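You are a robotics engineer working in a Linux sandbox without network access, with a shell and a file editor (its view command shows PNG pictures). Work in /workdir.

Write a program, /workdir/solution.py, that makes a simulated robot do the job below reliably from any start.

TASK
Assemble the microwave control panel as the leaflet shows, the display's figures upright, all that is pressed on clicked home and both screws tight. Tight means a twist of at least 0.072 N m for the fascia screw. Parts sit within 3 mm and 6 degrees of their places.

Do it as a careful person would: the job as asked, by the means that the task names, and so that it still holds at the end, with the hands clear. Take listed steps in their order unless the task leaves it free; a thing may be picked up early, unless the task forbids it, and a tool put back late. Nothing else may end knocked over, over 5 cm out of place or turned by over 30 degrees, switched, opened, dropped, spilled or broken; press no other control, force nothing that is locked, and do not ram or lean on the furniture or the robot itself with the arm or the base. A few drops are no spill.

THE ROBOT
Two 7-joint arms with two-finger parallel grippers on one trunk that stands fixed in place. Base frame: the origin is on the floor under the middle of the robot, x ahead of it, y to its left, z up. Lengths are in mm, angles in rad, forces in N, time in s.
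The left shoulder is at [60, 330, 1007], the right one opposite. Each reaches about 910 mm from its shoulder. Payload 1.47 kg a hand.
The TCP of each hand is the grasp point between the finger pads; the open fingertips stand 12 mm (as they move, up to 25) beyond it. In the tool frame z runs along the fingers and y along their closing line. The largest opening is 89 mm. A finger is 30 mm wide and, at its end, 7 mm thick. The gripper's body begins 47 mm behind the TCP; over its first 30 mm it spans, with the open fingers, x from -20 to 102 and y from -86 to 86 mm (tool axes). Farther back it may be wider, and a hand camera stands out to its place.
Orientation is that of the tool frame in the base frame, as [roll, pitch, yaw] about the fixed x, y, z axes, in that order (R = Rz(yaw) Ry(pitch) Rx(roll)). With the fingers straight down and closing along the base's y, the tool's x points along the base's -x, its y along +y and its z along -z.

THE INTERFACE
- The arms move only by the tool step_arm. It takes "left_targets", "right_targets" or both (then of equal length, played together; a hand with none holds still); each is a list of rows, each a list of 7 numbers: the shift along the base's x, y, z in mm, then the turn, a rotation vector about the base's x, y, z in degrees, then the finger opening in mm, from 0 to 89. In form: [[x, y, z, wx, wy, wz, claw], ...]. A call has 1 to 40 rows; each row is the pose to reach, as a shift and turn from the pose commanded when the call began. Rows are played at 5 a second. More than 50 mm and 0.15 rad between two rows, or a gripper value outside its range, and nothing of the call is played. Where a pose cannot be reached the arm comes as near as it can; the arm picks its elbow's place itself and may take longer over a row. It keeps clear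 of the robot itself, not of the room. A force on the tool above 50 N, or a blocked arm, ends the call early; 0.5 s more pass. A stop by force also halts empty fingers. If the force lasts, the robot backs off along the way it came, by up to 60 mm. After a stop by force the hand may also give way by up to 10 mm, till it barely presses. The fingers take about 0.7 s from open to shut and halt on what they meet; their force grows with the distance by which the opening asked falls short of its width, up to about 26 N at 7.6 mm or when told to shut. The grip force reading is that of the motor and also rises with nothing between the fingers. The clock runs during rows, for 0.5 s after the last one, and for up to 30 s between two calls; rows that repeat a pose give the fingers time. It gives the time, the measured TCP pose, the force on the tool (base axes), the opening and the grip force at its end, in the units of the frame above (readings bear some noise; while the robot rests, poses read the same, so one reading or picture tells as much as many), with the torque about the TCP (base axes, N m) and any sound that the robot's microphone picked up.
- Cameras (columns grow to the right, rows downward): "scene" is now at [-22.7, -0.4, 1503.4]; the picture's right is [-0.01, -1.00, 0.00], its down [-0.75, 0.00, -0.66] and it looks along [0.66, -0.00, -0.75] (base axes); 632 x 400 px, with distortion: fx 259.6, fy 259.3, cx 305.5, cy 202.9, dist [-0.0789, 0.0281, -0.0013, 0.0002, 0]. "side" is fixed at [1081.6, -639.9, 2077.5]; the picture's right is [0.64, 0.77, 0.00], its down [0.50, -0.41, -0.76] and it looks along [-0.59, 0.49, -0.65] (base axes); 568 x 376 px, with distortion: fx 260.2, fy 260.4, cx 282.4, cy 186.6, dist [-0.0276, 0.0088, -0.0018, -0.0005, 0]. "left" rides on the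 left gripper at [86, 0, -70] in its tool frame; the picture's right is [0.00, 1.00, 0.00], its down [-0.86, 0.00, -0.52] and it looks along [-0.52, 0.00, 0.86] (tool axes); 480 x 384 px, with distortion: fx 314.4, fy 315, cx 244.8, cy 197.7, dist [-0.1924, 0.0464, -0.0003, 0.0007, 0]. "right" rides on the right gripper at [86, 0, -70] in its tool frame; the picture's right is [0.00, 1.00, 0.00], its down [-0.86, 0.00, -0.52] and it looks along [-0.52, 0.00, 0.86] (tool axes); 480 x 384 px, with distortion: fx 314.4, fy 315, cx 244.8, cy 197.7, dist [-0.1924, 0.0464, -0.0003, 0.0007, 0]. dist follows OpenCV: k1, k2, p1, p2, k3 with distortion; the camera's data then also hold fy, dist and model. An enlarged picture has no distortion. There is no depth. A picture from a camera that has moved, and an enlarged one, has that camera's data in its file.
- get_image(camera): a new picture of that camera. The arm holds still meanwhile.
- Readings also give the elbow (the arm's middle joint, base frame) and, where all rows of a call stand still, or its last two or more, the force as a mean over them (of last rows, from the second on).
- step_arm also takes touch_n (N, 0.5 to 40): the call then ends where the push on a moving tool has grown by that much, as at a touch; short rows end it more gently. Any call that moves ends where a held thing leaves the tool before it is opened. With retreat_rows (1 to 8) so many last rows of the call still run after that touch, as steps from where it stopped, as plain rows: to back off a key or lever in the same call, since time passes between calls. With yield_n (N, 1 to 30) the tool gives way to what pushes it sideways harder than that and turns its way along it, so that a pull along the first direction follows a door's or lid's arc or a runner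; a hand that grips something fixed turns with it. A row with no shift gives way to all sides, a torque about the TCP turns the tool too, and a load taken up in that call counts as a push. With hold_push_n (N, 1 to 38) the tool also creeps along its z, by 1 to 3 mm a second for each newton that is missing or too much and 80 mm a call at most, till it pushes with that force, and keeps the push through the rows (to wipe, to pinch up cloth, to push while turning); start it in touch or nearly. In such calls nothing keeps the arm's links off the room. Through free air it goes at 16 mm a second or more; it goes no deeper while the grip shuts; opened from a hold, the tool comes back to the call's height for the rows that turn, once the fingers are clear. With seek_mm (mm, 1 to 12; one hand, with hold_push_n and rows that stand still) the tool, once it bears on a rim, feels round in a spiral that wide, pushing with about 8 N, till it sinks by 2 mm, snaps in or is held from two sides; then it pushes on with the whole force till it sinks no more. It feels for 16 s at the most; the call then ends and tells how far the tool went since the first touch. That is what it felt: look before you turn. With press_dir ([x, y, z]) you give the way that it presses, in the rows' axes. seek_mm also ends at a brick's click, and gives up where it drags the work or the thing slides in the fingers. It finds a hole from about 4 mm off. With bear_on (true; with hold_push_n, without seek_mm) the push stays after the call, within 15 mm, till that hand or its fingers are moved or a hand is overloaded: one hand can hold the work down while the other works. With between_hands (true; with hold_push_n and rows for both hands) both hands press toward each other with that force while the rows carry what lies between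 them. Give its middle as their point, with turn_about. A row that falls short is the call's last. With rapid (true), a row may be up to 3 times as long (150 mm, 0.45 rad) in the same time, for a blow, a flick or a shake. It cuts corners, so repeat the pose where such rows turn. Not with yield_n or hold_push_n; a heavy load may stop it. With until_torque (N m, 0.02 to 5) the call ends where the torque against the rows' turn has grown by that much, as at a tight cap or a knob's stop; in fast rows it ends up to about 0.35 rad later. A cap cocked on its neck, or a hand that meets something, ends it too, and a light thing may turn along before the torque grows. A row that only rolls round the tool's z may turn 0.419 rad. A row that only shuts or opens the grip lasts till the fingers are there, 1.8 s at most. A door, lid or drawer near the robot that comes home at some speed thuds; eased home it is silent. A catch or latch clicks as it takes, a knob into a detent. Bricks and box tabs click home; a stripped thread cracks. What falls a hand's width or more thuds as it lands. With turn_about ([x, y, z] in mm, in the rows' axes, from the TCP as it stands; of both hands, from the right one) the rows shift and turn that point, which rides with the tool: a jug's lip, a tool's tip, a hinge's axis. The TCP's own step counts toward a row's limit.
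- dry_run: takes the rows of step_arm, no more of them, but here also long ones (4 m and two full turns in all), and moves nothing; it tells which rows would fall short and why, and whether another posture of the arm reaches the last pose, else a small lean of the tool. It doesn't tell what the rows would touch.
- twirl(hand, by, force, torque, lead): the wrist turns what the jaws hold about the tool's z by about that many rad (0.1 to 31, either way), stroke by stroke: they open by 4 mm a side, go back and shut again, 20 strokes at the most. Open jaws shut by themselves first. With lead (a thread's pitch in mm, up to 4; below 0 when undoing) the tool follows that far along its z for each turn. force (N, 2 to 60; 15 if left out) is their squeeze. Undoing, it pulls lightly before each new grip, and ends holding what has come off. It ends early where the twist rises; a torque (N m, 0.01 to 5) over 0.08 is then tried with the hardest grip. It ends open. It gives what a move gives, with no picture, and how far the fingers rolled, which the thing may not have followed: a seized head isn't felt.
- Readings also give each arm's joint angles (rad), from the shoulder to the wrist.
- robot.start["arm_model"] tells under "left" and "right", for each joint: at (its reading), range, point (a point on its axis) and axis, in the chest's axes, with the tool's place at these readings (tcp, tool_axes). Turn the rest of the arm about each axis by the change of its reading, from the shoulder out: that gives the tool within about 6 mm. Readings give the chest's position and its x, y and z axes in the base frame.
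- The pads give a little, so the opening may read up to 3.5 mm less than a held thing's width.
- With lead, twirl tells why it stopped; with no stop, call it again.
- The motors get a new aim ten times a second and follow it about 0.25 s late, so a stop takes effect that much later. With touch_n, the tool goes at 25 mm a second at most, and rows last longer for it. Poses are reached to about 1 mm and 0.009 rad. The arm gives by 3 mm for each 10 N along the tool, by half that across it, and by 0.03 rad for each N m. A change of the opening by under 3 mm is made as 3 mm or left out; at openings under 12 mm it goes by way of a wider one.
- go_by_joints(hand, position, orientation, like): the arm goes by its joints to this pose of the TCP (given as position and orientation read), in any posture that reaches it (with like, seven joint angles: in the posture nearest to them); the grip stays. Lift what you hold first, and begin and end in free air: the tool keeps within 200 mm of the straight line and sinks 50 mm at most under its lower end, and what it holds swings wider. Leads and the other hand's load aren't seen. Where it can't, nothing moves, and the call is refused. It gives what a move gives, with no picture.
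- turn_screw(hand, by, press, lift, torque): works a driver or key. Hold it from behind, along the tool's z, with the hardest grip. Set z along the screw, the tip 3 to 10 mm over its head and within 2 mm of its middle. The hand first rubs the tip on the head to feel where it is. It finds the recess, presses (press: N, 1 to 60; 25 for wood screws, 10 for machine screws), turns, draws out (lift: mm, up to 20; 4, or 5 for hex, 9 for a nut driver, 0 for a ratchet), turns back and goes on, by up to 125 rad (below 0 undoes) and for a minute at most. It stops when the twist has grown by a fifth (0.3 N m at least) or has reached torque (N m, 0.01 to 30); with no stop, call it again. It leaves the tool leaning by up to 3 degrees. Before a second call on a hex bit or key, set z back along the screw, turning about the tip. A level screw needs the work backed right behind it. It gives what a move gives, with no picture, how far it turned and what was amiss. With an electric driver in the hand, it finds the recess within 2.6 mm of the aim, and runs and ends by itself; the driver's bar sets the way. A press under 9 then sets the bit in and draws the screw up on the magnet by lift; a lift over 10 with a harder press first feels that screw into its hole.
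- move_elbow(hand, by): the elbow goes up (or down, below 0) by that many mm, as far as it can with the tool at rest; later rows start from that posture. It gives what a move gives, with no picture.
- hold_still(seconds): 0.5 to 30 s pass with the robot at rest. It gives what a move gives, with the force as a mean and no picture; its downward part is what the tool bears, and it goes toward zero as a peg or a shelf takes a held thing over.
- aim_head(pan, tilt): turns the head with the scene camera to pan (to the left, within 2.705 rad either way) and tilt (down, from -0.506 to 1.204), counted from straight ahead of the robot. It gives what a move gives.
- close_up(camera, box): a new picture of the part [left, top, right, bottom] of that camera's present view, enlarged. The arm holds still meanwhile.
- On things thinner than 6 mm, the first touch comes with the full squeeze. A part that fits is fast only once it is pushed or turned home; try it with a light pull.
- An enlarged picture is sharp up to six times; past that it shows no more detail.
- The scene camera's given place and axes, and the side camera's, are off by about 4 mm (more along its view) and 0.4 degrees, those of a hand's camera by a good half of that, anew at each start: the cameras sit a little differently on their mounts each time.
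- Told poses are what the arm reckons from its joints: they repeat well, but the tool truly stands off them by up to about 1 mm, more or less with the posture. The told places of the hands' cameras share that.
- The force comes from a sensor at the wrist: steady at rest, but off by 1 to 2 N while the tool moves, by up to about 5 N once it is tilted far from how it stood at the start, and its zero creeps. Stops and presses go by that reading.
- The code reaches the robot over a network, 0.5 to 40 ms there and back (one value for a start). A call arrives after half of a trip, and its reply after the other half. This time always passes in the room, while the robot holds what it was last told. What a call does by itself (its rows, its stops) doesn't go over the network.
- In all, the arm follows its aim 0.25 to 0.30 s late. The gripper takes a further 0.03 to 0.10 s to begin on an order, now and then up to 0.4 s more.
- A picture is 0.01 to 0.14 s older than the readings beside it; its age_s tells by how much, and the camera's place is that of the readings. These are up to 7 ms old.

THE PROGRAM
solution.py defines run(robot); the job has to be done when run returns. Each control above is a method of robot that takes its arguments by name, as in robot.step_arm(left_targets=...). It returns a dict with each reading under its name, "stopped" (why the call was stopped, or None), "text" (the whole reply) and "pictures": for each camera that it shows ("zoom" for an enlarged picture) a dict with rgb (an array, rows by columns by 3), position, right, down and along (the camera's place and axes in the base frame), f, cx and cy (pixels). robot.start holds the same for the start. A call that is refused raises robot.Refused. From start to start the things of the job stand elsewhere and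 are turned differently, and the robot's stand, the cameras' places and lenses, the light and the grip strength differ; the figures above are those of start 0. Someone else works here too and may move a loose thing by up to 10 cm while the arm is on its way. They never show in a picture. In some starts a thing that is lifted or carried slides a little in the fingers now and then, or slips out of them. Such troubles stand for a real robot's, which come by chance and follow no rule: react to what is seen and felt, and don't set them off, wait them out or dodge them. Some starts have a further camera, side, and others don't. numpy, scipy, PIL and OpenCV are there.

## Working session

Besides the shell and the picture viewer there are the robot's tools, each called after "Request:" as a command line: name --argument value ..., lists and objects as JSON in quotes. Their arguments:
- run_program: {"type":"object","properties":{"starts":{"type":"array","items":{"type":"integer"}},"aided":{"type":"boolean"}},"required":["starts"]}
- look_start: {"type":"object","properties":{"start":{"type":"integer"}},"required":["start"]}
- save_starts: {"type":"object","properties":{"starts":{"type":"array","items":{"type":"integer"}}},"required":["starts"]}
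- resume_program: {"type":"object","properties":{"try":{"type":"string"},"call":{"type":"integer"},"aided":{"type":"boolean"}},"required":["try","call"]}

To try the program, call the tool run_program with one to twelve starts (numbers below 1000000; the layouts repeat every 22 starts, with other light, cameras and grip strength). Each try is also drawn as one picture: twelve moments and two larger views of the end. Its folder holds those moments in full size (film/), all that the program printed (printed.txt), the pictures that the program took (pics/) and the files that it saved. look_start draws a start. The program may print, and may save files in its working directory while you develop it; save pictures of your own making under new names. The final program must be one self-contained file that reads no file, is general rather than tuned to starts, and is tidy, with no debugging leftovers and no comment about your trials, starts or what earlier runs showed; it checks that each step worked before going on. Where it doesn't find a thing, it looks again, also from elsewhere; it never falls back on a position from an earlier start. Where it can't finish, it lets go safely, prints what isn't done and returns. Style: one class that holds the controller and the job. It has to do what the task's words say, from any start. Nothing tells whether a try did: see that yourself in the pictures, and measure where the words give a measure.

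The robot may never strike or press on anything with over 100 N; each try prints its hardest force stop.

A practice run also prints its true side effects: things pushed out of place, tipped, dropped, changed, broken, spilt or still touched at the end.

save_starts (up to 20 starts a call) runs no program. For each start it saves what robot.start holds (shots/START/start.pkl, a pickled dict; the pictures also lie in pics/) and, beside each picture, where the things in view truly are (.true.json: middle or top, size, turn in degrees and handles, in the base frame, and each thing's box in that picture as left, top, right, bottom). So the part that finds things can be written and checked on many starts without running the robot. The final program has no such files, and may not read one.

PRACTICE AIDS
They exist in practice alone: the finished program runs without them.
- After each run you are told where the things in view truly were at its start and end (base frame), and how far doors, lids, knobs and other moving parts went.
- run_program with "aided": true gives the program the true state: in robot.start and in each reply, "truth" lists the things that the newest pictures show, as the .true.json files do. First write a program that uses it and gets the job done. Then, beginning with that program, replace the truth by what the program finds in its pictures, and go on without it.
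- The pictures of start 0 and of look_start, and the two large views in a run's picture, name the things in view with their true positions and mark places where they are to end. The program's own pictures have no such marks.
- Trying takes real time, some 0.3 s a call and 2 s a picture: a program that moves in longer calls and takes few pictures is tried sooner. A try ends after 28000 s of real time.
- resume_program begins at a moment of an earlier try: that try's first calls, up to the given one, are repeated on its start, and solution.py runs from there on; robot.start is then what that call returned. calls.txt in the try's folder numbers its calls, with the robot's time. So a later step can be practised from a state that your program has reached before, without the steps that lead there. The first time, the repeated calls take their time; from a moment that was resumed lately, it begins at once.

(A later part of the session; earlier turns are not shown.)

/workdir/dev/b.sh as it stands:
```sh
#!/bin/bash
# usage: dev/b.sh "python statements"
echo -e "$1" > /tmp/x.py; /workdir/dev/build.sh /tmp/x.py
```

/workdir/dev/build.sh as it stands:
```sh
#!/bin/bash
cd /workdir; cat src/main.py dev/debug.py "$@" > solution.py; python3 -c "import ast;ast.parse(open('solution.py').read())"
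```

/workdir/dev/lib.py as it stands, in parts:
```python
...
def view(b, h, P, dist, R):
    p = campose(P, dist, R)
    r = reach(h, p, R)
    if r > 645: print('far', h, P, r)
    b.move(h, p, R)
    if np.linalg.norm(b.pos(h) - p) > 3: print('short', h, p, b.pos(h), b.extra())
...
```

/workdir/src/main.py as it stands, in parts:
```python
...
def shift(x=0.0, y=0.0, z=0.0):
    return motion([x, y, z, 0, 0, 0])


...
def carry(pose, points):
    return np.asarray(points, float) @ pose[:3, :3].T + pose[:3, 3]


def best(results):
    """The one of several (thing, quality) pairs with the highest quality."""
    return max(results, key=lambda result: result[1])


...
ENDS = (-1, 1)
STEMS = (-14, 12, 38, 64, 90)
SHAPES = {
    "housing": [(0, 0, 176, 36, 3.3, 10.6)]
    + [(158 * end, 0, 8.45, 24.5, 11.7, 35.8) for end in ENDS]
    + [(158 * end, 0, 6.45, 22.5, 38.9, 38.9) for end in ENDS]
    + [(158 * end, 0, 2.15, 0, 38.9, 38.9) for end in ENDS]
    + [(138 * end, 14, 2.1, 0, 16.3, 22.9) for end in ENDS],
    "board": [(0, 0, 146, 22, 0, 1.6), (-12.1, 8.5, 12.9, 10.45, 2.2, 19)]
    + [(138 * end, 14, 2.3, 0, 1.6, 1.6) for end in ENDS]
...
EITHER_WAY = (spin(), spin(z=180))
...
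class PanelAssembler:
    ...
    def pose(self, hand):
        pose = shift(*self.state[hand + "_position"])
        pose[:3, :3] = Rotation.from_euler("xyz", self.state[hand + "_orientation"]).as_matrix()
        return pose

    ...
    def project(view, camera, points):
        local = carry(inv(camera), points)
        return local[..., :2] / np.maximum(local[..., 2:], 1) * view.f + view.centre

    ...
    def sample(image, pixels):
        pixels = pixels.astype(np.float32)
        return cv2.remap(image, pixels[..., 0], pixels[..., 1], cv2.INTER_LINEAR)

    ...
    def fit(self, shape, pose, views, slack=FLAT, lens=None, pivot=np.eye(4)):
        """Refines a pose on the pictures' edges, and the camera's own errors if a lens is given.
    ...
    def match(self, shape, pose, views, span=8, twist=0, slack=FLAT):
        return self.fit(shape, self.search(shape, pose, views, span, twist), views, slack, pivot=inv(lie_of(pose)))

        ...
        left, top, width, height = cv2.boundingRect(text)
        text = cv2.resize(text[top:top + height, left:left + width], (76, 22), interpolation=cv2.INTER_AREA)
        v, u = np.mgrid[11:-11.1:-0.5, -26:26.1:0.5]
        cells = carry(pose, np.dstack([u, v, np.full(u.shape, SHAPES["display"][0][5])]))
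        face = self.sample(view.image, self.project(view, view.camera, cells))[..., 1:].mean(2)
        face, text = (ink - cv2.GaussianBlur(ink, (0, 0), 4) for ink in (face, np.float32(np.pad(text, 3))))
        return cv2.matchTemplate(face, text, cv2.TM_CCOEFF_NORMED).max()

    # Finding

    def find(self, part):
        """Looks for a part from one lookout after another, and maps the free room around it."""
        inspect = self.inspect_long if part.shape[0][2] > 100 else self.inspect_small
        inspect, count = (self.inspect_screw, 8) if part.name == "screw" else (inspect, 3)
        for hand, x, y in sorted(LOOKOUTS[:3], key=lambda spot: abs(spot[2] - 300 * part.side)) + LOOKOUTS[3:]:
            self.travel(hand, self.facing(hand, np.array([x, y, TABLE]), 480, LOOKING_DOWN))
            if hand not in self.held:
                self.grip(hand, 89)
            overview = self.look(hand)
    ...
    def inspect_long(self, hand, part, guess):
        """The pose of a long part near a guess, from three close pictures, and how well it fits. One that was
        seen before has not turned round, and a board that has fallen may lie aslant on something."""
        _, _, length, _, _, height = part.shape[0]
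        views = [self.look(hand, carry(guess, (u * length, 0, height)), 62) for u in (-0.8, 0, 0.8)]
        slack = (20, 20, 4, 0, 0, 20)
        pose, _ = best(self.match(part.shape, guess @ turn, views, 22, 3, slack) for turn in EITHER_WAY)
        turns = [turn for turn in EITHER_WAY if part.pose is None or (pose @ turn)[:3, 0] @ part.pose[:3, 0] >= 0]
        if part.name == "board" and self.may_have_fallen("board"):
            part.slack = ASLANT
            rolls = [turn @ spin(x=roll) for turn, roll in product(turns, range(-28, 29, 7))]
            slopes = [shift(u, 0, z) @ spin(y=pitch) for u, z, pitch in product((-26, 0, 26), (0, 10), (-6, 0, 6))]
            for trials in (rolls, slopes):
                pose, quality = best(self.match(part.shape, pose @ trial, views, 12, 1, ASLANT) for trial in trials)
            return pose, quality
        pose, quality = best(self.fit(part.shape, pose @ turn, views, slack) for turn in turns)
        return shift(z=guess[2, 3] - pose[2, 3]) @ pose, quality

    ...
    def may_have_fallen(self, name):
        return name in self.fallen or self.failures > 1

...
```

View /tmp/m.png

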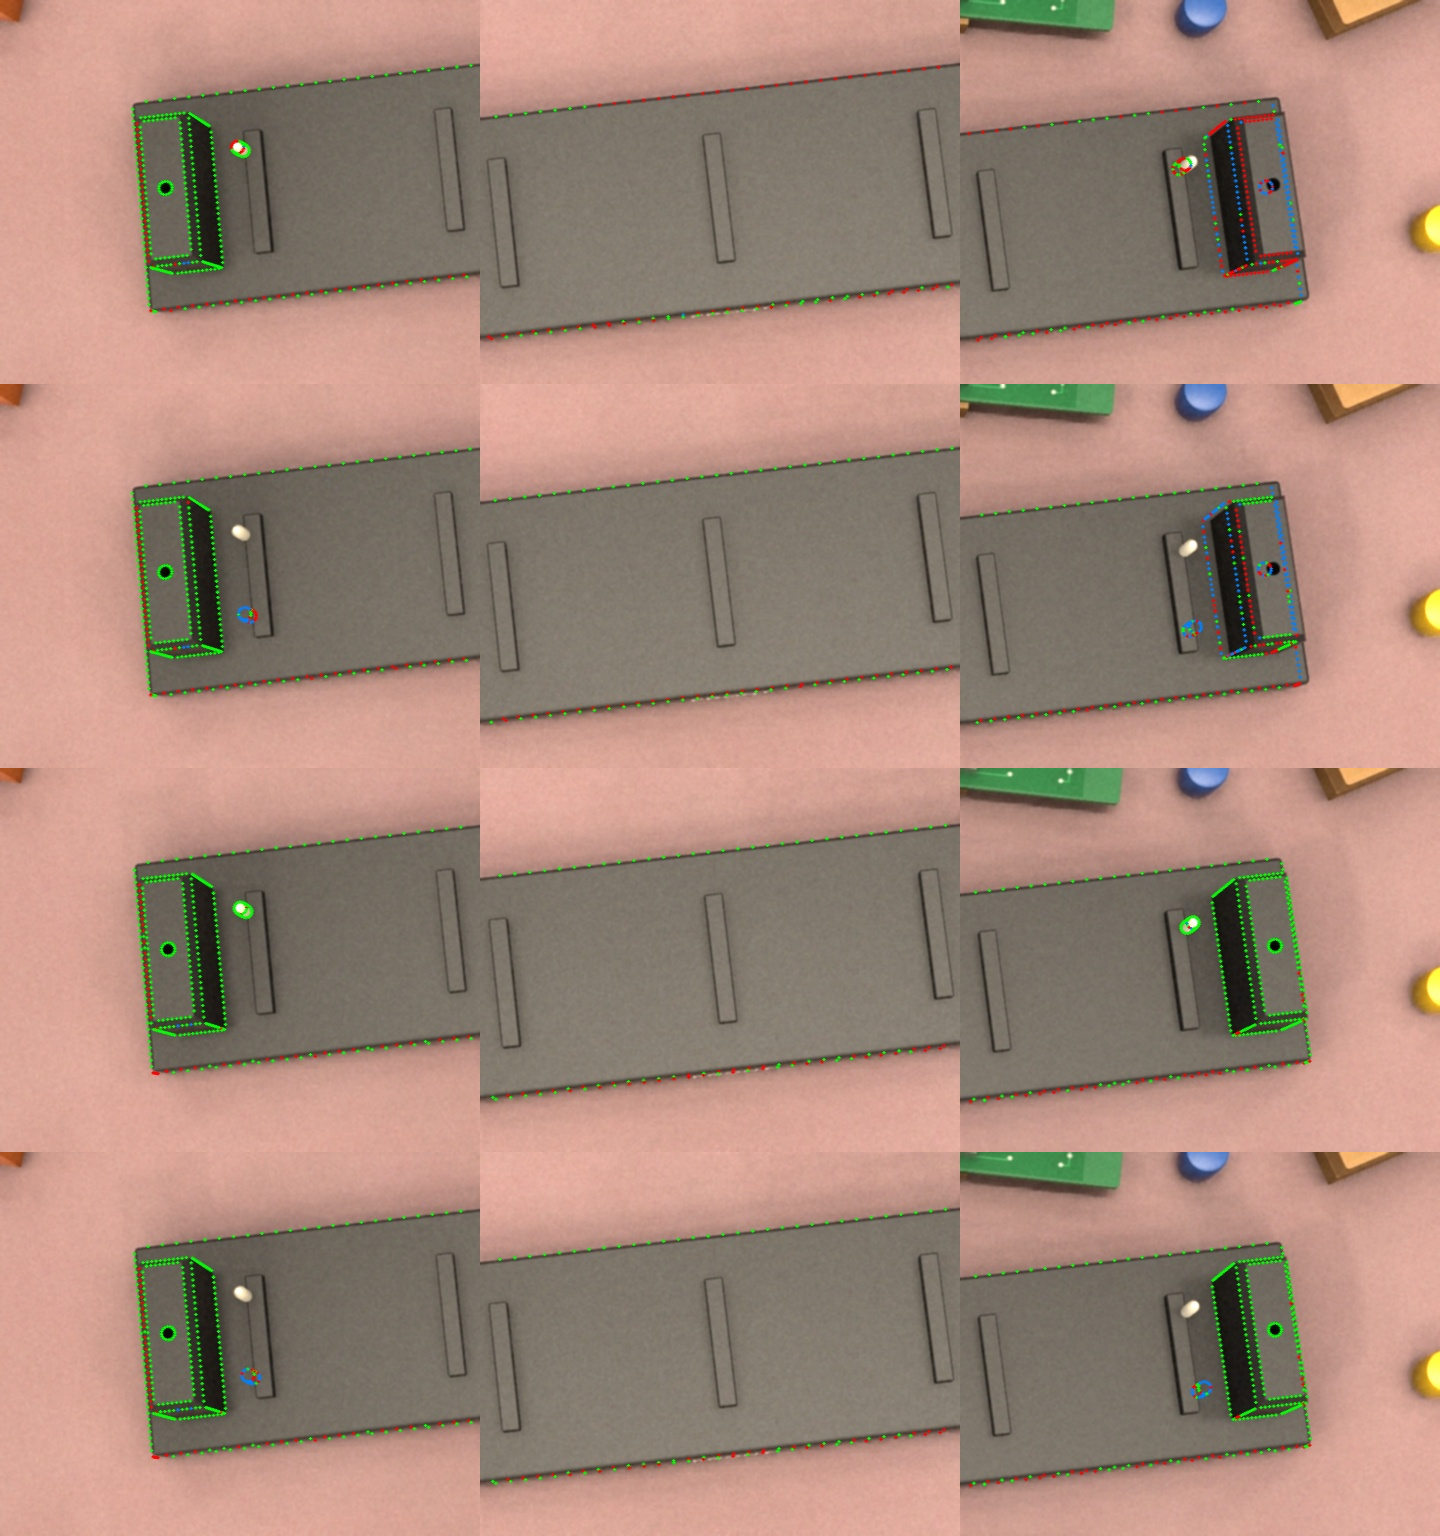

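```bash
cd /workdir; python3 - <<'E'
s=open('src/main.py').read()
old=s[s.index('        turns = [turn for turn in EITHER_WAY if part.pose is None'):s.index('        if part.name == "board" and self.may_have_fallen("board"):')]
new='''        turns = EITHER_WAY
        if part.pose is not None:
            turns = [max(turns, key=lambda turn: (pose @ turn)[:3, 0] @ part.pose[:3, 0])]
        elif part.name == "housing":
            turns = [max(turns, key=lambda turn: self.peg_brightness(views, pose @ turn))]
'''
s=s.replace(old,new)
s=s.replace('''        pose, quality = best(self.fit(part.shape, pose @ turn, views, slack) for turn in turns)
''','''        pose, quality = best(self.match(part.shape, shift(z=height) @ pose @ turn, views, 4, 0.5, slack)
                             for turn, height in product(turns, (0, -5, 5)))
''')
s=s.replace('''    # Finding

''','''    def peg_brightness(self, views, pose):
        """How bright the pictures are around the dark housing's light pegs, if it lies in this pose."""
        spots = carry(pose, [[(u + a, v + b, top) for a, b in product(range(-5, 6), repeat=2)]
                             for u, v, _, _, _, top in PEGS])
        return sum(self.sample(view.image, self.project(view, view.camera, spots)).max() for view in views)

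    # Finding

''')
s=s.replace('''STEMS = (-14, 12, 38, 64, 90)
''','''STEMS = (-14, 12, 38, 64, 90)
PEGS = [(138 * end, 14, 2.1, 0, 16.3, 22.9) for end in ENDS]
''')
s=s.replace('''    + [(158 * end, 0, 2.15, 0, 38.9, 38.9) for end in ENDS]
    + [(138 * end, 14, 2.1, 0, 16.3, 22.9) for end in ENDS],
''','''    + [(158 * end, 0, 2.15, 0, 38.9, 38.9) for end in ENDS]
    + PEGS,
''')
open('src/main.py','w').write(s)
E
grep -q peg_brightness dev/debug.py || sed -i "s/^_wrap('legibility'.*/&\n_wrap('peg_brightness', lambda s, r, v, p: f'{r:.0f} {_p(p)}')/" dev/debug.py
diff src/main.py src/main_v11.py; dev/b.sh "STOP=1"
echo; grep -H -i "left the tool\|slipped" runs/*/printed.txt runs/*/log.txt | cut -c1-220 | head -80
```

```text
68d67
< PEGS = [(138 * end, 14, 2.1, 0, 16.3, 22.9) for end in ENDS]
74c73
<     + PEGS,
---
>     + [(138 * end, 14, 2.1, 0, 16.3, 22.9) for end in ENDS],
611,616d609
<     def peg_brightness(self, views, pose):
<         """How bright the pictures are around the dark housing's light pegs, if it lies in this pose."""
<         spots = carry(pose, [[(u + a, v + b, top) for a, b in product(range(-5, 6), repeat=2)]
<                              for u, v, _, _, _, top in PEGS])
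<         return sum(self.sample(view.image, self.project(view, view.camera, spots)).max() for view in views)
< 
645,649c638
<         turns = EITHER_WAY
<         if part.pose is not None:
<             turns = [max(turns, key=lambda turn: (pose @ turn)[:3, 0] @ part.pose[:3, 0])]
<         elif part.name == "housing":
<             turns = [max(turns, key=lambda turn: self.peg_brightness(views, pose @ turn))]
---
>         turns = [turn for turn in EITHER_WAY if part.pose is None or (pose @ turn)[:3, 0] @ part.pose[:3, 0] >= 0]
657,658c646
<         pose, quality = best(self.match(part.shape, shift(z=height) @ pose @ turn, views, 4, 0.5, slack)
<                              for turn, height in product(turns, (0, -5, 5)))
---
>         pose, quality = best(self.fit(part.shape, pose @ turn, views, slack) for turn in turns)

runs/059_start67/printed.txt:Try 1 to set button 3 on failed: the part slipped out of the fingers.
runs/059_start74/printed.txt:Try 1 to lay the board in failed: the part slipped out of the fingers.
runs/059_start76/printed.txt:Try 1 to lay the board in failed: the part slipped out of the fingers.
runs/059_start76/printed.txt:Try 1 to set a buzzer on failed: the left arm stopped on its way: stopped (left hand): the held thing left the tool; the commanded pose is now the measured one.
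runs/059_start76/printed.txt:Try 1 to set a relay on failed: the left arm stopped on its way: stopped (left hand): the held thing left the tool; the commanded pose is now the measured one.
runs/070_start18/printed.txt:Try 1 to lay the board in failed: the part slipped out of the fingers.
runs/080_start37/printed.txt:Try 1 to lay the board in failed: the part slipped out of the fingers.
runs/084_start37/printed.txt:Try 1 to lay the board in failed: the part slipped out of the fingers.
runs/088_start11/printed.txt:Try 2 to lay the board in failed: the part slipped out of the fingers.
runs/089_start4/printed.txt:Try 4 to lay the board in failed: the right arm stopped on its way: stopped (right hand): the held thing left the tool; the commanded pose is now the measured one.
runs/052_start22/log.txt:  48   65.1       STOP step_arm stopped in row 1 (left hand): the held thing left the tool; the commanded pose is now the measured one
runs/059_start67/log.txt: 529  806.1       STOP step_arm stopped in row 3 (right hand): the held thing left the tool; the commanded pose is now the measured one
runs/059_start74/log.txt:  47   62.9       STOP step_arm stopped in row 3 (left hand): the held thing left the tool; the commanded pose is now the measured one
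runs/059_start76/log.txt:  47   63.9       STOP step_arm stopped in row 3 (left hand): the held thing left the tool; the commanded pose is now the measured one
runs/059_start76/log.txt: 122  156.1       STOP go_by_joints stopped (left hand): the held thing left the tool; the commanded pose is now the measured one
runs/059_start76/log.txt: 210  270.2       STOP go_by_joints stopped (left hand): the held thing left the tool; the commanded pose is now the measured one
runs/084_start37/log.txt:  75  191.1       STOP step_arm stopped in row 2 (left hand): the held thing left the tool; the commanded pose is now the measured one
runs/084_start37/log.txt:  75  191.1   FAIL lower RuntimeError('the part slipped out of the fingers')
runs/088_start11/log.txt:  95  123.5       STOP step_arm stopped in row 3 (left hand): the held thing left the tool; the commanded pose is now the measured one
runs/089_start4/log.txt: 154  236.1       STOP go_by_joints stopped (right hand): the held thing left the tool; the commanded pose is now the measured one
```

Request:
run_program --starts '[21,12,18,19,1,11]' --aided true

```text
start 21: the program ran to its end; ended at 63 s after 46 calls; force stops 0; side effects: none; picture: runs/092_start21/film.png
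truly, at the start (base frame, mm): panel housing middle [612.0, 23.0, 759.0], turned -83.0 degrees; panel circuit board middle [728.0, 54.0, 768.0], turned -96.0 degrees; panel fascia middle [823.0, 66.0, 755.0], turned -89.0 degrees; display module middle [581.0, 326.0, 751.0], turned -119.0 degrees; plug-in relay middle [667.0, 255.0, 748.0], turned -100.0 degrees; plug-in relay middle [714.0, 346.0, 748.0], turned -52.0 degrees; buzzer middle [640.0, 292.0, 747.0], turned -93.0 degrees; blue panel button middle [701.0, -122.0, 746.0], turned -78.0 degrees; yellow panel button middle [623.0, -204.0, 746.0], turned -111.0 degrees; white panel button middle [519.0, -322.0, 746.0], turned -90.0 degrees; red panel button middle [554.0, -223.0, 746.0], turned -68.0 degrees; green panel button middle [700.0, -286.0, 746.0], turned -70.0 degrees; panel knob middle [664.0, 341.0, 748.0], turned -59.0 degrees; panel knob middle [824.0, 368.0, 748.0], turned -75.0 degrees; fascia screw middle [713.0, -178.0, 757.0], turned -67.0 degrees; fascia screw middle [728.0, -212.0, 757.0], turned -67.0 degrees
truly, at the end (base frame, mm): panel housing middle [612.0, 23.0, 759.0], turned -83.0 degrees; panel circuit board middle [728.0, 54.0, 768.0], turned -96.0 degrees; panel fascia middle [823.0, 66.0, 755.0], turned -89.0 degrees; display module middle [581.0, 326.0, 751.0], turned -119.0 degrees; plug-in relay middle [667.0, 255.0, 748.0], turned -100.0 degrees; plug-in relay middle [714.0, 346.0, 748.0], turned -52.0 degrees; buzzer middle [640.0, 292.0, 747.0], turned -93.0 degrees; blue panel button middle [701.0, -122.0, 746.0], turned -78.0 degrees; yellow panel button middle [623.0, -204.0, 746.0], turned -111.0 degrees; white panel button middle [519.0, -322.0, 746.0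], turned -90.0 degrees; red panel button middle [554.0, -223.0, 746.0], turned -68.0 degrees; green panel button middle [700.0, -286.0, 746.0], turned -70.0 degrees; panel knob middle [664.0, 341.0, 748.0], turned -59.0 degrees; panel knob middle [824.0, 368.0, 748.0], turned -75.0 degrees; fascia screw middle [713.0, -178.0, 757.0], turned -67.0 degrees; fascia screw middle [728.0, -212.0, 757.0], turned -67.0 degrees

start 12: the program ran to its end; ended at 61 s after 45 calls; force stops 0; side effects: none; picture: runs/092_start12/film.png
truly, at the start (base frame, mm): panel housing middle [637.0, 59.0, 759.0], turned -93.0 degrees; panel circuit board middle [747.0, 68.0, 768.0], turned -87.0 degrees; panel fascia middle [862.0, 84.0, 755.0], turned -87.0 degrees; display module middle [607.0, 334.0, 751.0], turned -103.0 degrees; plug-in relay middle [562.0, 171.0, 748.0], turned -68.0 degrees; plug-in relay middle [643.0, 275.0, 748.0], turned -62.0 degrees; buzzer middle [763.0, 308.0, 747.0], turned -76.0 degrees; blue panel button middle [691.0, -273.0, 746.0], turned -99.0 degrees; yellow panel button middle [539.0, -201.0, 746.0], turned -60.0 degrees; white panel button middle [552.0, -258.0, 746.0], turned -102.0 degrees; red panel button middle [665.0, -206.0, 746.0], turned -90.0 degrees; green panel button middle [624.0, -157.0, 746.0], turned -123.0 degrees; panel knob middle [726.0, 262.0, 748.0], turned -74.0 degrees; panel knob middle [781.0, 375.0, 748.0], turned -109.0 degrees; board rest middle [747.0, 68.0, 745.0], turned -87.0 degrees
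truly, at the end (base frame, mm): panel housing middle [637.0, 59.0, 759.0], turned -93.0 degrees; panel circuit board middle [747.0, 68.0, 768.0], turned -87.0 degrees; panel fascia middle [862.0, 84.0, 755.0], turned -87.0 degrees; display module middle [607.0, 334.0, 751.0], turned -103.0 degrees; plug-in relay middle [562.0, 171.0, 748.0], turned -68.0 degrees; plug-in relay middle [643.0, 275.0, 748.0], turned -62.0 degrees; buzzer middle [763.0, 308.0, 747.0], turned -76.0 degrees; white panel button middle [552.0, -258.0, 746.0], turned -102.0 degrees; panel knob middle [726.0, 262.0, 748.0], turned -74.0 degrees; panel knob middle [781.0, 375.0, 748.0], turned -109.0 degrees; board rest middle [747.0, 68.0, 745.0], turned -87.0 degrees

start 18: the program ran to its end; ended at 61 s after 46 calls; force stops 0; side effects: none; picture: runs/092_start18/film.png
truly, at the start (base frame, mm): panel housing middle [607.0, 73.0, 759.0], turned -88.0 degrees; panel circuit board middle [735.0, 40.0, 768.0], turned -85.0 degrees; panel fascia middle [851.0, -31.0, 755.0], turned -96.0 degrees; display module middle [647.0, 335.0, 751.0], turned -98.0 degrees; plug-in relay middle [678.0, 215.0, 748.0], turned -104.0 degrees; plug-in relay middle [589.0, 378.0, 748.0], turned -81.0 degrees; buzzer middle [689.0, 317.0, 747.0], turned -55.0 degrees; blue panel button middle [725.0, -239.0, 746.0], turned -108.0 degrees; yellow panel button middle [551.0, -140.0, 746.0], turned -72.0 degrees; white panel button middle [558.0, -254.0, 746.0], turned -76.0 degrees; red panel button middle [679.0, -193.0, 746.0], turned -110.0 degrees; green panel button middle [685.0, -140.0, 746.0], turned -77.0 degrees; panel knob middle [875.0, 233.0, 748.0], turned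 -100.0 degrees; panel knob middle [734.0, 337.0, 748.0], turned -88.0 degrees; fascia screw middle [739.0, -147.0, 757.0], turned -62.0 degrees; fascia screw middle [756.0, -179.0, 757.0], turned -62.0 degrees
truly, at the end (base frame, mm): panel housing middle [607.0, 73.0, 759.0], turned -88.0 degrees; panel circuit board middle [735.0, 40.0, 768.0], turned -85.0 degrees; panel fascia middle [851.0, -31.0, 755.0], turned -96.0 degrees; display module middle [647.0, 335.0, 751.0], turned -98.0 degrees; plug-in relay middle [678.0, 215.0, 748.0], turned -104.0 degrees; plug-in relay middle [589.0, 378.0, 748.0], turned -81.0 degrees; buzzer middle [689.0, 317.0, 747.0], turned -55.0 degrees; blue panel button middle [725.0, -239.0, 746.0], turned -108.0 degrees; yellow panel button middle [551.0, -140.0, 746.0], turned -72.0 degrees; red panel button middle [679.0, -193.0, 746.0], turned -110.0 degrees; green panel button middle [685.0, -140.0, 746.0], turned -77.0 degrees; panel knob middle [875.0, 233.0, 748.0], turned -100.0 degrees; panel knob middle [734.0, 337.0, 748.0], turned -88.0 degrees; fascia screw middle [756.0, -179.0, 757.0], turned -62.0 degrees; purple screwdriver middle [614.0, -394.0, 755.0], turned -5.0 degrees; board rest middle [735.0, 40.0, 745.0], turned -85.0 degrees

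start 19: the program ran to its end; ended at 62 s after 46 calls; force stops 0; side effects: none; picture: runs/092_start19/film.png
truly, at the start (base frame, mm): panel housing middle [602.0, 35.0, 759.0], turned -84.0 degrees; panel circuit board middle [715.0, 9.0, 768.0], turned -82.0 degrees; panel fascia middle [811.0, 80.0, 755.0], turned -90.0 degrees; display module middle [581.0, 267.0, 751.0], turned -94.0 degrees; plug-in relay middle [726.0, 221.0, 748.0], turned -53.0 degrees; plug-in relay middle [719.0, 286.0, 748.0], turned -82.0 degrees; buzzer middle [804.0, 374.0, 747.0], turned -120.0 degrees; blue panel button middle [572.0, -273.0, 746.0], turned -110.0 degrees; yellow panel button middle [548.0, -184.0, 746.0], turned -119.0 degrees; white panel button middle [626.0, -174.0, 746.0], turned -123.0 degrees; red panel button middle [650.0, -235.0, 746.0], turned -90.0 degrees; green panel button middle [678.0, -203.0, 746.0], turned -99.0 degrees; panel knob middle [771.0, 289.0, 748.0], turned -108.0 degrees; panel knob middle [641.0, 420.0, 748.0], turned -120.0 degrees; fascia screw middle [723.0, -179.0, 757.0], turned -84.0 degrees; fascia screw middle [727.0, -214.0, 757.0], turned -84.0 degrees
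truly, at the end (base frame, mm): panel housing middle [602.0, 35.0, 759.0], turned -84.0 degrees; panel circuit board middle [715.0, 9.0, 768.0], turned -82.0 degrees; panel fascia middle [811.0, 80.0, 755.0], turned -90.0 degrees; display module middle [581.0, 267.0, 751.0], turned -94.0 degrees; plug-in relay middle [726.0, 221.0, 748.0], turned -53.0 degrees; plug-in relay middle [719.0, 286.0, 748.0], turned -82.0 degrees; buzzer middle [804.0, 374.0, 747.0], turned -120.0 degrees; blue panel button middle [572.0, -273.0, 746.0], turned -110.0 degrees; yellow panel button middle [548.0, -184.0, 746.0], turned -119.0 degrees; white panel button middle [626.0, -174.0, 746.0], turned -123.0 degrees; red panel button middle [650.0, -235.0, 746.0], turned -90.0 degrees; green panel button middle [678.0, -203.0, 746.0], turned -99.0 degrees; panel knob middle [771.0, 289.0, 748.0], turned -108.0 degrees; panel knob middle [641.0, 420.0, 748.0], turned -120.0 degrees; fascia screw middle [723.0, -179.0, 757.0], turned -84.0 degrees; fascia screw middle [727.0, -214.0, 757.0], turned -84.0 degrees

start 1: the program ran to its end; ended at 61 s after 46 calls; force stops 0; side effects: none; picture: runs/092_start1/film.png
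truly, at the start (base frame, mm): panel housing middle [643.0, 70.0, 759.0], turned -85.0 degrees; panel circuit board middle [740.0, 50.0, 768.0], turned -90.0 degrees; panel fascia middle [822.0, 78.0, 755.0], turned -94.0 degrees; display module middle [610.0, 300.0, 751.0], turned -63.0 degrees; plug-in relay middle [678.0, 282.0, 748.0], turned -82.0 degrees; plug-in relay middle [628.0, 366.0, 748.0], turned -71.0 degrees; buzzer middle [603.0, 447.0, 747.0], turned -50.0 degrees; blue panel button middle [741.0, -251.0, 746.0], turned -63.0 degrees; yellow panel button middle [564.0, -164.0, 746.0], turned -86.0 degrees; white panel button middle [602.0, -272.0, 746.0], turned -88.0 degrees; red panel button middle [707.0, -153.0, 746.0], turned -95.0 degrees; green panel button middle [719.0, -193.0, 746.0], turned -88.0 degrees; panel knob middle [719.0, 332.0, 748.0], turned -116.0 degrees; panel knob middle [774.0, 387.0, 748.0], turned -104.0 degrees; fascia screw middle [772.0, -192.0, 757.0], turned -98.0 degrees; purple screwdriver middle [615.0, -378.0, 755.0], turned 14.0 degrees
truly, at the end (base frame, mm): panel housing middle [643.0, 70.0, 759.0], turned -85.0 degrees; panel circuit board middle [740.0, 50.0, 768.0], turned -90.0 degrees; panel fascia middle [822.0, 78.0, 755.0], turned -94.0 degrees; display module middle [610.0, 300.0, 751.0], turned -63.0 degrees; plug-in relay middle [678.0, 282.0, 748.0], turned -82.0 degrees; plug-in relay middle [628.0, 366.0, 748.0], turned -71.0 degrees; buzzer middle [603.0, 447.0, 747.0], turned -50.0 degrees; blue panel button middle [741.0, -251.0, 746.0], turned -63.0 degrees; yellow panel button middle [564.0, -164.0, 746.0], turned -86.0 degrees; red panel button middle [707.0, -153.0, 746.0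], turned -95.0 degrees; green panel button middle [719.0, -193.0, 746.0], turned -88.0 degrees; panel knob middle [719.0, 332.0, 748.0], turned -116.0 degrees; panel knob middle [774.0, 387.0, 748.0], turned -104.0 degrees; fascia screw middle [772.0, -192.0, 757.0], turned -98.0 degrees; purple screwdriver middle [615.0, -378.0, 755.0], turned 14.0 degrees; board rest middle [740.0, 50.0, 745.0], turned -90.0 degrees

start 11: the program ran to its end; ended at 62 s after 46 calls; force stops 0; side effects: none; picture: runs/092_start11/film.png
truly, at the start (base frame, mm): panel housing middle [632.0, 78.0, 759.0], turned -94.0 degrees; panel circuit board middle [731.0, 55.0, 768.0], turned -88.0 degrees; panel fascia middle [855.0, 30.0, 755.0], turned -100.0 degrees; display module middle [544.0, 259.0, 751.0], turned -74.0 degrees; plug-in relay middle [727.0, 315.0, 748.0], turned -116.0 degrees; plug-in relay middle [640.0, 287.0, 748.0], turned -115.0 degrees; buzzer middle [605.0, 410.0, 747.0], turned -124.0 degrees; blue panel button middle [607.0, -140.0, 746.0], turned -60.0 degrees; yellow panel button middle [551.0, -61.0, 746.0], turned -61.0 degrees; white panel button middle [668.0, -306.0, 746.0], turned -112.0 degrees; red panel button middle [557.0, -150.0, 746.0], turned -80.0 degrees; green panel button middle [650.0, -238.0, 746.0], turned -115.0 degrees; panel knob middle [801.0, 313.0, 748.0], turned -94.0 degrees; panel knob middle [749.0, 364.0, 748.0], turned -101.0 degrees; fascia screw middle [715.0, -230.0, 757.0], turned -85.0 degrees
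truly, at the end (base frame, mm): panel housing middle [632.0, 78.0, 759.0], turned -94.0 degrees; panel circuit board middle [731.0, 55.0, 768.0], turned -88.0 degrees; panel fascia middle [855.0, 30.0, 755.0], turned -100.0 degrees; display module middle [544.0, 259.0, 751.0], turned -74.0 degrees; plug-in relay middle [727.0, 315.0, 748.0], turned -116.0 degrees; plug-in relay middle [640.0, 287.0, 748.0], turned -115.0 degrees; buzzer middle [605.0, 410.0, 747.0], turned -124.0 degrees; blue panel button middle [607.0, -140.0, 746.0], turned -60.0 degrees; yellow panel button middle [551.0, -61.0, 746.0], turned -61.0 degrees; red panel button middle [557.0, -150.0, 746.0], turned -80.0 degrees; green panel button middle [650.0, -238.0, 746.0], turned -115.0 degrees; panel knob middle [801.0, 313.0, 748.0], turned -94.0 degrees; panel knob middle [749.0, 364.0, 748.0], turned -101.0 degrees; fascia screw middle [715.0, -230.0, 757.0], turned -85.0 degrees; board rest middle [731.0, 55.0, 745.0], turned -88.0 degrees; purple screwdriver middle [661.0, -371.0, 755.0], turned -13.0 degrees
```

```bash
cd /workdir; for f in runs/092*/log.txt; do echo $f; grep "peg_br\|inspect_long\|find h\|calibrate q" $f | cut -c13-110; done; grep -h "left the tool" runs/*/calls.txt | head -3; for f in runs/0[5-9]*/printed.txt; do if grep -q "^Try" $f; then echo "$f: $(grep -c ^Try $f) $(head -1 $f | cut -c1-110) || $(tail -1 $f | cut -c1-50)"; fi; done
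```

```text
runs/092_start1/log.txt
    m001 inspect_long q=0.60 [643.9 66.5 740.0]@-84.4 d [-0.1 -1.5 0.0 0.0 0.0 1.0]
    m002 inspect_long q=0.55 [643.9 66.5 739.9]@95.5 d [-0.1 -1.5 -0.1 0.0 0.0 0.9]
  peg_brightness 534 [643.9 66.5 740.0]@-84.4
  peg_brightness 161 [643.9 66.5 740.0]@95.6
    m003 inspect_long q=0.75 [643.9 67.2 738.4]@-84.6 d [-0.0 0.7 -1.6 0.0 0.0 -0.2]
    m004 inspect_long q=0.75 [643.9 67.2 738.4]@-84.6 d [-0.0 0.7 3.4 0.0 0.0 -0.2]
    m005 inspect_long q=0.48 [642.5 68.4 742.6]@-84.6 d [-1.5 2.0 -2.4 0.0 0.0 -0.2]
  find housing [643.9 67.2 740.0]@-84.6 TRUE panel housing [643.0 70.0 759.0]@-85.0 tilt 0 z [740.
    m006 calibrate q=0.93 [643.4 69.9 740.4]@-84.6 d [0.8 -1.2 0.4 0.0 0.0 0.0]
    m007 calibrate q=0.92 [642.8 70.7 739.9]@-84.5 d [-2.6 0.7 -0.5 0.0 0.0 0.1]
runs/092_start11/log.txt
    m001 inspect_long q=0.72 [632.0 80.6 738.7]@-93.6 d [-0.0 -1.4 -1.3 0.0 0.0 -0.5]
    m002 inspect_long q=0.66 [632.0 80.6 738.7]@86.4 d [-0.0 -1.4 -1.3 0.0 0.0 -0.5]
  peg_brightness 511 [632.0 80.6 738.7]@-93.6
  peg_brightness 160 [632.0 80.6 738.7]@86.4
    m003 inspect_long q=0.72 [632.0 80.6 738.7]@-93.6 d [0.0 0.0 -0.0 0.0 0.0 0.0]
    m004 inspect_long q=0.60 [633.0 79.3 734.4]@-93.6 d [1.0 -1.3 0.8 0.0 0.0 0.0]
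    m005 inspect_long q=0.54 [630.4 78.6 743.5]@-93.6 d [-1.5 -2.0 -0.1 0.0 0.0 -0.0]
  find housing [632.0 80.6 740.0]@-93.6 TRUE panel housing [632.0 78.0 759.0]@-94.0 tilt 0 z [740.
    m006 calibrate q=0.91 [632.7 78.4 740.6]@-94.0 d [0.1 -2.2 0.6 0.0 0.0 0.6]
    m007 calibrate q=0.91 [633.0 78.2 740.3]@-93.7 d [1.2 -1.3 -0.3 0.0 0.0 0.3]
runs/092_start12/log.txt
    m001 inspect_long q=0.50 [633.6 55.8 738.3]@-93.0 d [-0.4 -2.2 -1.7 0.0 0.0 0.1]
    m002 inspect_long q=0.43 [633.9 55.8 738.5]@87.2 d [-0.1 -2.2 -1.5 0.0 0.0 0.3]
  peg_brightness 542 [633.6 55.8 738.3]@-93.0
  peg_brightness 145 [633.6 55.8 738.3]@87.0
    m003 inspect_long q=0.55 [633.4 55.8 738.1]@-93.0 d [-0.1 0.0 -0.2 0.0 0.0 -0.1]
    m004 inspect_long q=0.83 [634.0 57.4 734.4]@-93.2 d [0.4 1.6 1.1 0.0 0.0 -0.2]
    m005 inspect_long q=0.52 [632.1 59.4 741.0]@-93.2 d [-1.4 3.6 -2.3 0.0 0.0 -0.2]
  find housing [634.0 57.4 740.0]@-93.2 TRUE panel housing [637.0 59.0 759.0]@-93.0 tilt 0 z [740.
    m006 calibrate q=0.88 [636.5 59.2 739.5]@-93.0 d [0.4 0.9 -0.5 0.0 0.0 0.2]
    m007 calibrate q=0.89 [635.6 58.6 739.1]@-93.1 d [1.3 1.3 -0.4 0.0 0.0 -0.1]
runs/092_start18/log.txt
    m001 inspect_long q=0.79 [607.1 69.6 743.8]@-87.7 d [-0.9 -2.4 3.8 0.0 0.0 0.3]
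    m002 inspect_long q=0.72 [607.1 69.6 743.9]@92.3 d [-0.9 -2.4 3.9 0.0 0.0 0.3]
  peg_brightness 539 [607.1 69.6 743.8]@-87.7
  peg_brightness 154 [607.1 69.6 743.8]@92.3
    m003 inspect_long q=0.79 [607.1 69.6 743.9]@-87.7 d [-0.0 -0.0 0.0 0.0 0.0 0.0]
    m004 inspect_long q=0.60 [607.6 68.5 741.2]@-87.7 d [0.6 -1.1 2.4 0.0 0.0 0.0]
    m005 inspect_long q=0.56 [606.3 68.3 747.1]@-87.6 d [-0.7 -1.3 -1.8 0.0 0.0 0.0]
  find housing [607.1 69.6 740.0]@-87.7 TRUE panel housing [607.0 73.0 759.0]@-88.0 tilt 0 z [740.
    m006 calibrate q=0.88 [607.5 72.4 740.1]@-87.7 d [-1.4 -2.2 0.1 0.0 0.0 -0.0]
    m007 calibrate q=0.88 [608.7 72.4 739.3]@-87.5 d [0.2 -0.1 -0.8 0.0 0.0 0.1]
runs/092_start19/log.txt
    m001 inspect_long q=0.56 [605.1 37.1 737.8]@-83.2 d [-0.9 -0.9 -2.2 0.0 0.0 -0.4]
    m002 inspect_long q=0.57 [605.4 37.2 738.0]@96.7 d [-0.6 -0.8 -2.0 0.0 0.0 -0.5]
  peg_brightness 140 [605.4 37.2 738.0]@96.7
  peg_brightness 525 [605.4 37.2 738.0]@-83.3
    m003 inspect_long q=0.93 [605.9 37.2 737.7]@-83.5 d [0.6 0.1 -0.3 0.0 0.0 -0.2]
    m004 inspect_long q=0.58 [606.8 35.8 734.2]@-83.5 d [1.4 -1.4 1.3 0.0 0.0 -0.2]
    m005 inspect_long q=0.49 [605.5 36.3 740.1]@-83.5 d [0.2 -0.9 -2.9 0.0 0.0 -0.2]
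  find housing [605.9 37.2 740.0]@-83.5 TRUE panel housing [602.0 35.0 759.0]@-84.0 tilt 0 z [740.
    m006 calibrate q=0.89 [602.1 35.8 739.9]@-84.0 d [-0.7 -0.1 -0.1 0.0 0.0 0.5]
    m007 calibrate q=0.90 [602.3 35.2 739.9]@-83.6 d [-4.4 -1.1 0.0 0.0 0.0 -0.7]
runs/092_start21/log.txt
    m001 inspect_long q=0.65 [614.8 20.2 744.2]@-83.9 d [-1.2 0.2 4.2 0.0 0.0 -1.1]
    m002 inspect_long q=0.60 [614.1 21.5 740.3]@96.1 d [-1.9 1.5 0.3 0.0 0.0 -1.0]
  peg_brightness 538 [614.8 20.2 744.2]@-83.9
  peg_brightness 177 [614.8 20.2 744.2]@96.1
    m003 inspect_long q=0.85 [614.1 20.1 744.2]@-83.7 d [-0.7 -0.1 0.1 0.0 0.0 0.2]
    m004 inspect_long q=0.62 [614.7 21.6 740.6]@-83.7 d [-0.1 1.4 1.4 0.0 0.0 0.2]
    m005 inspect_long q=0.61 [613.5 18.7 747.9]@-83.6 d [-1.3 -1.5 -1.2 0.0 0.0 0.3]
  find housing [614.1 20.1 740.0]@-83.7 TRUE panel housing [612.0 23.0 759.0]@-83.0 tilt 0 z [740.
    m006 calibrate q=0.93 [612.3 23.0 739.8]@-83.4 d [-1.3 -1.0 -0.2 0.0 0.0 0.2]
    m007 calibrate q=0.95 [613.6 22.9 738.0]@-83.5 d [-0.9 1.6 -1.9 0.0 0.0 -0.0]
runs/050_start3/printed.txt: 4 Try 1 to tighten the left screw failed: the screw does not get tight. || Not done: tighten the left screw, tighten the righ
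runs/052_start22/printed.txt: 4 Try 1 to lay the board in failed: the board does not sit right in the fingers. || The panel is assembled.
runs/052_start26/printed.txt: 2 Try 1 to set a relay on failed: the fingers did not get the relay. || The panel is assembled.
runs/052_start27/printed.txt: 1 Try 1 to set a relay on failed: the fingers did not get the relay. || The panel is assembled.
runs/053_start22/printed.txt: 5 Try 1 to set a relay on failed: the relay does not sit right in the fingers. || Not done: set a relay on, click a relay home, set 
runs/055_start44/printed.txt: 5 Try 1 to lay the board in failed: the panel is no longer under the hand. || Not done: lay the board in, set a display on, clic
runs/055_start45/printed.txt: 5 Try 1 to lay the board in failed: the panel is no longer under the hand. || Not done: lay the board in, set a display on, clic
runs/055_start46/printed.txt: 5 Try 1 to lay the board in failed: the panel is no longer under the hand. || Not done: lay the board in, set a display on, clic
runs/055_start47/printed.txt: 5 Try 1 to lay the board in failed: the panel is no longer under the hand. || Not done: lay the board in, set a display on, clic
runs/055_start48/printed.txt: 5 Try 1 to lay the board in failed: the panel is no longer under the hand. || Not done: lay the board in, set a display on, clic
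runs/055_start49/printed.txt: 2 Try 1 to set a display on failed: the fingers met something over the display. || The panel is assembled.
runs/055_start50/printed.txt: 3 Try 1 to lay the board in failed: the panel is no longer under the hand. || The panel is assembled.
runs/055_start52/printed.txt: 5 Try 1 to lay the board in failed: the panel is no longer under the hand. || Not done: lay the board in, set a display on, clic
runs/055_start53/printed.txt: 3 Try 1 to lay the board in failed: no hand reaches both the board and its seat. || The panel is assembled.
runs/055_start54/printed.txt: 5 Try 1 to lay the board in failed: the panel is no longer under the hand. || Not done: lay the board in, set a display on, clic
runs/059_start67/printed.txt: 6 Try 1 to set button 3 on failed: the part slipped out of the fingers. || Not done: click button 3 home, set button 4 on, cl
runs/059_start68/printed.txt: 1 Try 1 to set knob 2 on failed: the fingers did not get the knob. || The panel is assembled.
runs/059_start71/printed.txt: 3 Try 1 to set the left screw in failed: the screw does not go into its seat. || The panel is assembled.
runs/059_start73/printed.txt: 1 Try 1 to set a relay on failed: the fingers did not get the relay. || The panel is assembled.
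runs/059_start74/printed.txt: 1 Try 1 to lay the board in failed: the part slipped out of the fingers. || The panel is assembled.
runs/059_start76/printed.txt: 3 Try 1 to lay the board in failed: the part slipped out of the fingers. || The panel is assembled.
runs/067_start154/printed.txt: 1 Try 1 to set the left screw in failed: dropped on purpose. || Try 1 to set the left screw in failed: dropped on 
runs/067_start155/printed.txt: 7 Try 1 to set the left screw in failed: dropped on purpose. || Not done: set the right screw in, tighten the left
runs/067_start156/printed.txt: 5 Try 1 to set the right screw in failed: dropped on purpose. || Not done: set the right screw in, tighten the left
runs/067_start157/printed.txt: 1 Try 1 to set the right screw in failed: dropped on purpose. || Try 1 to set the right screw in failed: dropped on
runs/067_start158/printed.txt: 6 Try 1 to set the left screw in failed: dropped on purpose. || Not done: set the right screw in, tighten the left
runs/067_start159/printed.txt: 2 Try 1 to lay the board in failed: the board does not go into its seat. || Try 1 to set the right screw in failed: dropped on
runs/067_start160/printed.txt: 1 Try 1 to set the right screw in failed: dropped on purpose. || Try 1 to set the right screw in failed: dropped on
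runs/067_start161/printed.txt: 5 Try 1 to set the right screw in failed: dropped on purpose. || Not done: set the right screw in, tighten the left
runs/067_start162/printed.txt: 2 Try 1 to set the left screw in failed: dropped on purpose. || Try 2 to set the left screw in failed: the right h
runs/067_start163/printed.txt: 1 Try 1 to set the right screw in failed: dropped on purpose. || Try 1 to set the right screw in failed: dropped on
runs/069_start155/printed.txt: 1 Try 1 to set the left screw in failed: dropped on purpose. || Try 1 to set the left screw in failed: dropped on 
runs/069_start156/printed.txt: 1 Try 1 to set the left screw in failed: dropped on purpose. || Try 1 to set the left screw in failed: dropped on 
runs/069_start158/printed.txt: 2 Try 1 to fit the fascia failed: it is not where it was seen. || Try 1 to set the left screw in failed: dropped on 
runs/069_start161/printed.txt: 5 Try 1 to set the left screw in failed: dropped on purpose. || Not done: set the left screw in, set the right scr
runs/069_start164/printed.txt: 5 Try 1 to set the left screw in failed: dropped on purpose. || Not done: set the left screw in, set the right scr
runs/069_start176/printed.txt: 1 Try 1 to set the left screw in failed: dropped on purpose. || Try 1 to set the left screw in failed: dropped on 
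runs/069_start180/printed.txt: 2 Try 1 to fit the fascia failed: it is not where it was seen. || Try 1 to set the left screw in failed: dropped on 
runs/069_start184/printed.txt: 1 Try 1 to set the left screw in failed: dropped on purpose. || Try 1 to set the left screw in failed: dropped on 
runs/070_start12/printed.txt: 1 Try 1 to set a buzzer on failed: the fingers did not get the buzzer. || The panel is assembled.
runs/070_start15/printed.txt: 1 Try 1 to set a display on failed: the fingers did not get the display. || The panel is assembled.
runs/070_start16/printed.txt: 1 Try 1 to set a display on failed: the fingers did not get the display. || The panel is assembled.
runs/070_start18/printed.txt: 1 Try 1 to lay the board in failed: the part slipped out of the fingers. || The panel is assembled.
runs/070_start19/printed.txt: 1 Try 1 to set a relay on failed: the fingers did not get the relay. || The panel is assembled.
runs/070_start21/printed.txt: 5 Try 1 to click a buzzer home failed: the buzzer is not on its seat. || Not done: click a buzzer home, set a relay on, cli
runs/078_start12/printed.txt: 1 Try 1 to click a display on failed: it is not where it was seen. || The panel is assembled.
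runs/078_start15/printed.txt: 1 Try 1 to fit the fascia failed: it is not where it was seen. || The panel is assembled.
runs/078_start20/printed.txt: 1 Try 1 to click button 1 on failed: it is not where it was seen. || The panel is assembled.
runs/078_start21/printed.txt: 1 Try 1 to click button 4 on failed: the fingers did not get the red button. || The panel is assembled.
runs/080_start36/printed.txt: 1 Try 1 to click button 5 on failed: the fingers did not get the green button. || The panel is assembled.
runs/080_start37/printed.txt: 6 Try 1 to lay the board in failed: the part slipped out of the fingers. || Not done: lay the board in, click a display on, cl
runs/081_start37/printed.txt: 6 Try 1 to lay the board in failed: no hand can bring the board to its seat. || Not done: lay the board in, click a display on, cl
runs/082_start37/printed.txt: 6 Try 1 to lay the board in failed: it is not where it was seen. || Not done: lay the board in, click a display on, cl
runs/083_start37/printed.txt: 6 Try 1 to lay the board in failed: the left hand met something on its way down. || Not done: lay the board in, click a display on, cl
runs/084_start37/printed.txt: 1 Try 1 to lay the board in failed: the part slipped out of the fingers. || Not done: lay the board in, click a display on, cl
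runs/088_start0/printed.txt: 1 dropped -15 0 110 10 || Try 1 to lay the board in failed: dropped.
runs/088_start1/printed.txt: 1 dropped 0 0 110 0 || Try 1 to lay the board in failed: dropped.
runs/088_start11/printed.txt: 2 dropped -25 0 30 0 || Try 2 to lay the board in failed: the part slipped
runs/088_start12/printed.txt: 1 dropped -90 0 110 40 || Try 1 to lay the board in failed: dropped.
runs/088_start13/printed.txt: 1 dropped -40 0 110 25 || Try 1 to lay the board in failed: dropped.
runs/088_start2/printed.txt: 1 dropped -55 10 45 5 || Try 1 to lay the board in failed: dropped.
runs/088_start3/printed.txt: 1 dropped 30 0 45 0 || Try 1 to lay the board in failed: dropped.
runs/088_start4/printed.txt: 6 dropped -120 0 110 60 || Not done: lay the board in, click a display on, cl
runs/089_start14/printed.txt: 6 dropped -140 0 110 -30 || Not done: lay the board in, click a display on, cl
runs/089_start15/printed.txt: 1 dropped -120 0 110 5 || Try 1 to lay the board in failed: dropped.
runs/089_start16/printed.txt: 1 dropped -120 0 110 60 || Try 1 to lay the board in failed: dropped.
runs/089_start4/printed.txt: 4 dropped -100 20 110 15 || Try 4 to lay the board in failed: the right arm st
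runs/090_start14/printed.txt: 1 dropped -110 -20 110 20 || Try 1 to lay the board in failed: dropped.
runs/090_start17/printed.txt: 1 dropped -140 0 110 -30 || Try 1 to lay the board in failed: dropped.
runs/090_start18/printed.txt: 1 dropped -80 0 110 30 || Try 1 to lay the board in failed: dropped.
runs/090_start19/printed.txt: 1 dropped -140 0 110 -30 || Try 1 to lay the board in failed: dropped.
runs/090_start20/printed.txt: 1 dropped -100 20 110 15 || Try 1 to lay the board in failed: dropped.
runs/090_start4/printed.txt: 1 dropped -110 -20 110 20 || Try 1 to lay the board in failed: dropped.
runs/091_start1/printed.txt: 4 dropped buzzer || The panel is assembled.
runs/091_start12/printed.txt: 6 dropped buzzer || Not done: click a buzzer on, click a relay on, cli
runs/091_start21/printed.txt: 6 Try 1 to lay the board in failed: the fingers met something over the board. || Not done: lay the board in, click a display on, cl
```

```bash
cd /workdir; cp src/main.py src/main_v12.py; grep -n -B6 -A8 "go_by_joints stopped" runs/059_start76/log.txt | cut -c1-190 | grep -v " m[0-9][0-9][0-9] "; grep -n -A14 "left the tool" runs/059_start67/log.txt | cut -c1-190 | grep -v " m[0-9][0-9][0-9] "; sed -n 119,125p runs/059_start76/calls.txt | cut -c1-200;  sed -n 207,213p runs/059_start76/calls.txt | cut -c1-200
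```

```text
68- 111  141.1   find buzzer [613.8 408.4 740.0]@-90.0 TRUE buzzer [614.0 408.0 747.0]@-99.0 tilt 0 z [740.0, 754.0]
69- 111  141.1   plan left tilt 4 grip [-1.6 6.1 28.7]@105.0 twist 7/58
71- 118  152.2   grip 14.0 28.0
73- 119  152.2   measure_held [612.9 408.9 740.9]@-90.1 tilt 0.6 TRUE buzzer [614.0 408.0 748.0]@-100.0 tilt 1 z [740.0, 755.0]
74: 122  156.1       STOP go_by_joints stopped (left hand): the held thing left the tool; the commanded pose is now the measured one
79- 130  161.3   find housing [623.3 24.0 740.0]@-81.3 TRUE panel housing [624.0 23.0 759.0]@-81.0 tilt 0 z [740.0, 779.0]
81- 133  166.3   find buzzer [671.2 302.0 740.0]@-90.0 TRUE buzzer [671.0 302.0 747.0]@-124.0 tilt 0 z [740.0, 754.0]
82- 133  166.3   plan left tilt 4 grip [-1.6 6.1 28.7]@105.0 twist 3/58
--
127- 199  256.4   plan left tilt 0 grip [-0.0 0.0 28.0]@90.0 twist 26/41
129- 206  267.1   grip 20.0 27.7
131- 207  267.1   measure_held [715.3 359.4 741.5]@-60.8 tilt 1.2 TRUE plug-in relay [715.0 359.0 749.0]@-61.0 tilt 1 z [740.0, 757.0]
132- 209  269.6       HEARD thud
133: 210  270.2       STOP go_by_joints stopped (left hand): the held thing left the tool; the commanded pose is now the measured one
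138- 218  275.3   find housing [623.7 24.0 740.0]@-81.2 TRUE panel housing [624.0 23.0 759.0]@-81.0 tilt 0 z [740.0, 779.0]
140- 221  280.2   find relay [716.0 358.4 740.0]@-61.2 TRUE plug-in relay [716.0 359.0 748.0]@-61.0 tilt 0 z [740.0, 757.0]
141- 221  280.2   plan left tilt 0 grip [-0.0 0.0 28.0]@90.0 twist 26/41
303: 529  806.1       STOP step_arm stopped in row 3 (right hand): the held thing left the tool; the commanded pose is now the measured one
308- 538  813.0   find housing [641.2 72.0 740.0]@-84.5 TRUE panel housing [642.0 71.0 759.0]@-85.0 tilt 0 z [740.0, 779.0]
310- 543  821.9   find white button [639.0 -271.0 740.0]@-90.0 TRUE white panel button [640.0 -272.0 746.0]@-93.0 tilt 180 z [740.0, 752.0]
311- 543  821.9   plan right tilt 0 grip [-0.0 -0.0 27.9]@165.0 twist -6/48
313- 550  833.1   grip 15.6 28.2
315- 551  833.1   measure_held [638.6 -271.7 740.3]@-165.0 tilt 0.9 TRUE white panel button [640.0 -272.0 746.0]@-93.0 tilt 180 z [740.0, 752.0]
119 152.3 s close_up
120 153.5 s step_arm
121 154.7 s step_arm
122 156.1 s go_by_joints
123 157.0 s step_arm
124 157.8 s step_arm
125 159.8 s go_by_joints
207 267.2 s close_up
208 268.4 s step_arm
209 269.6 s step_arm
210 270.2 s go_by_joints
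211 270.9 s step_arm
212 271.7 s step_arm
213 273.7 s go_by_joints
```

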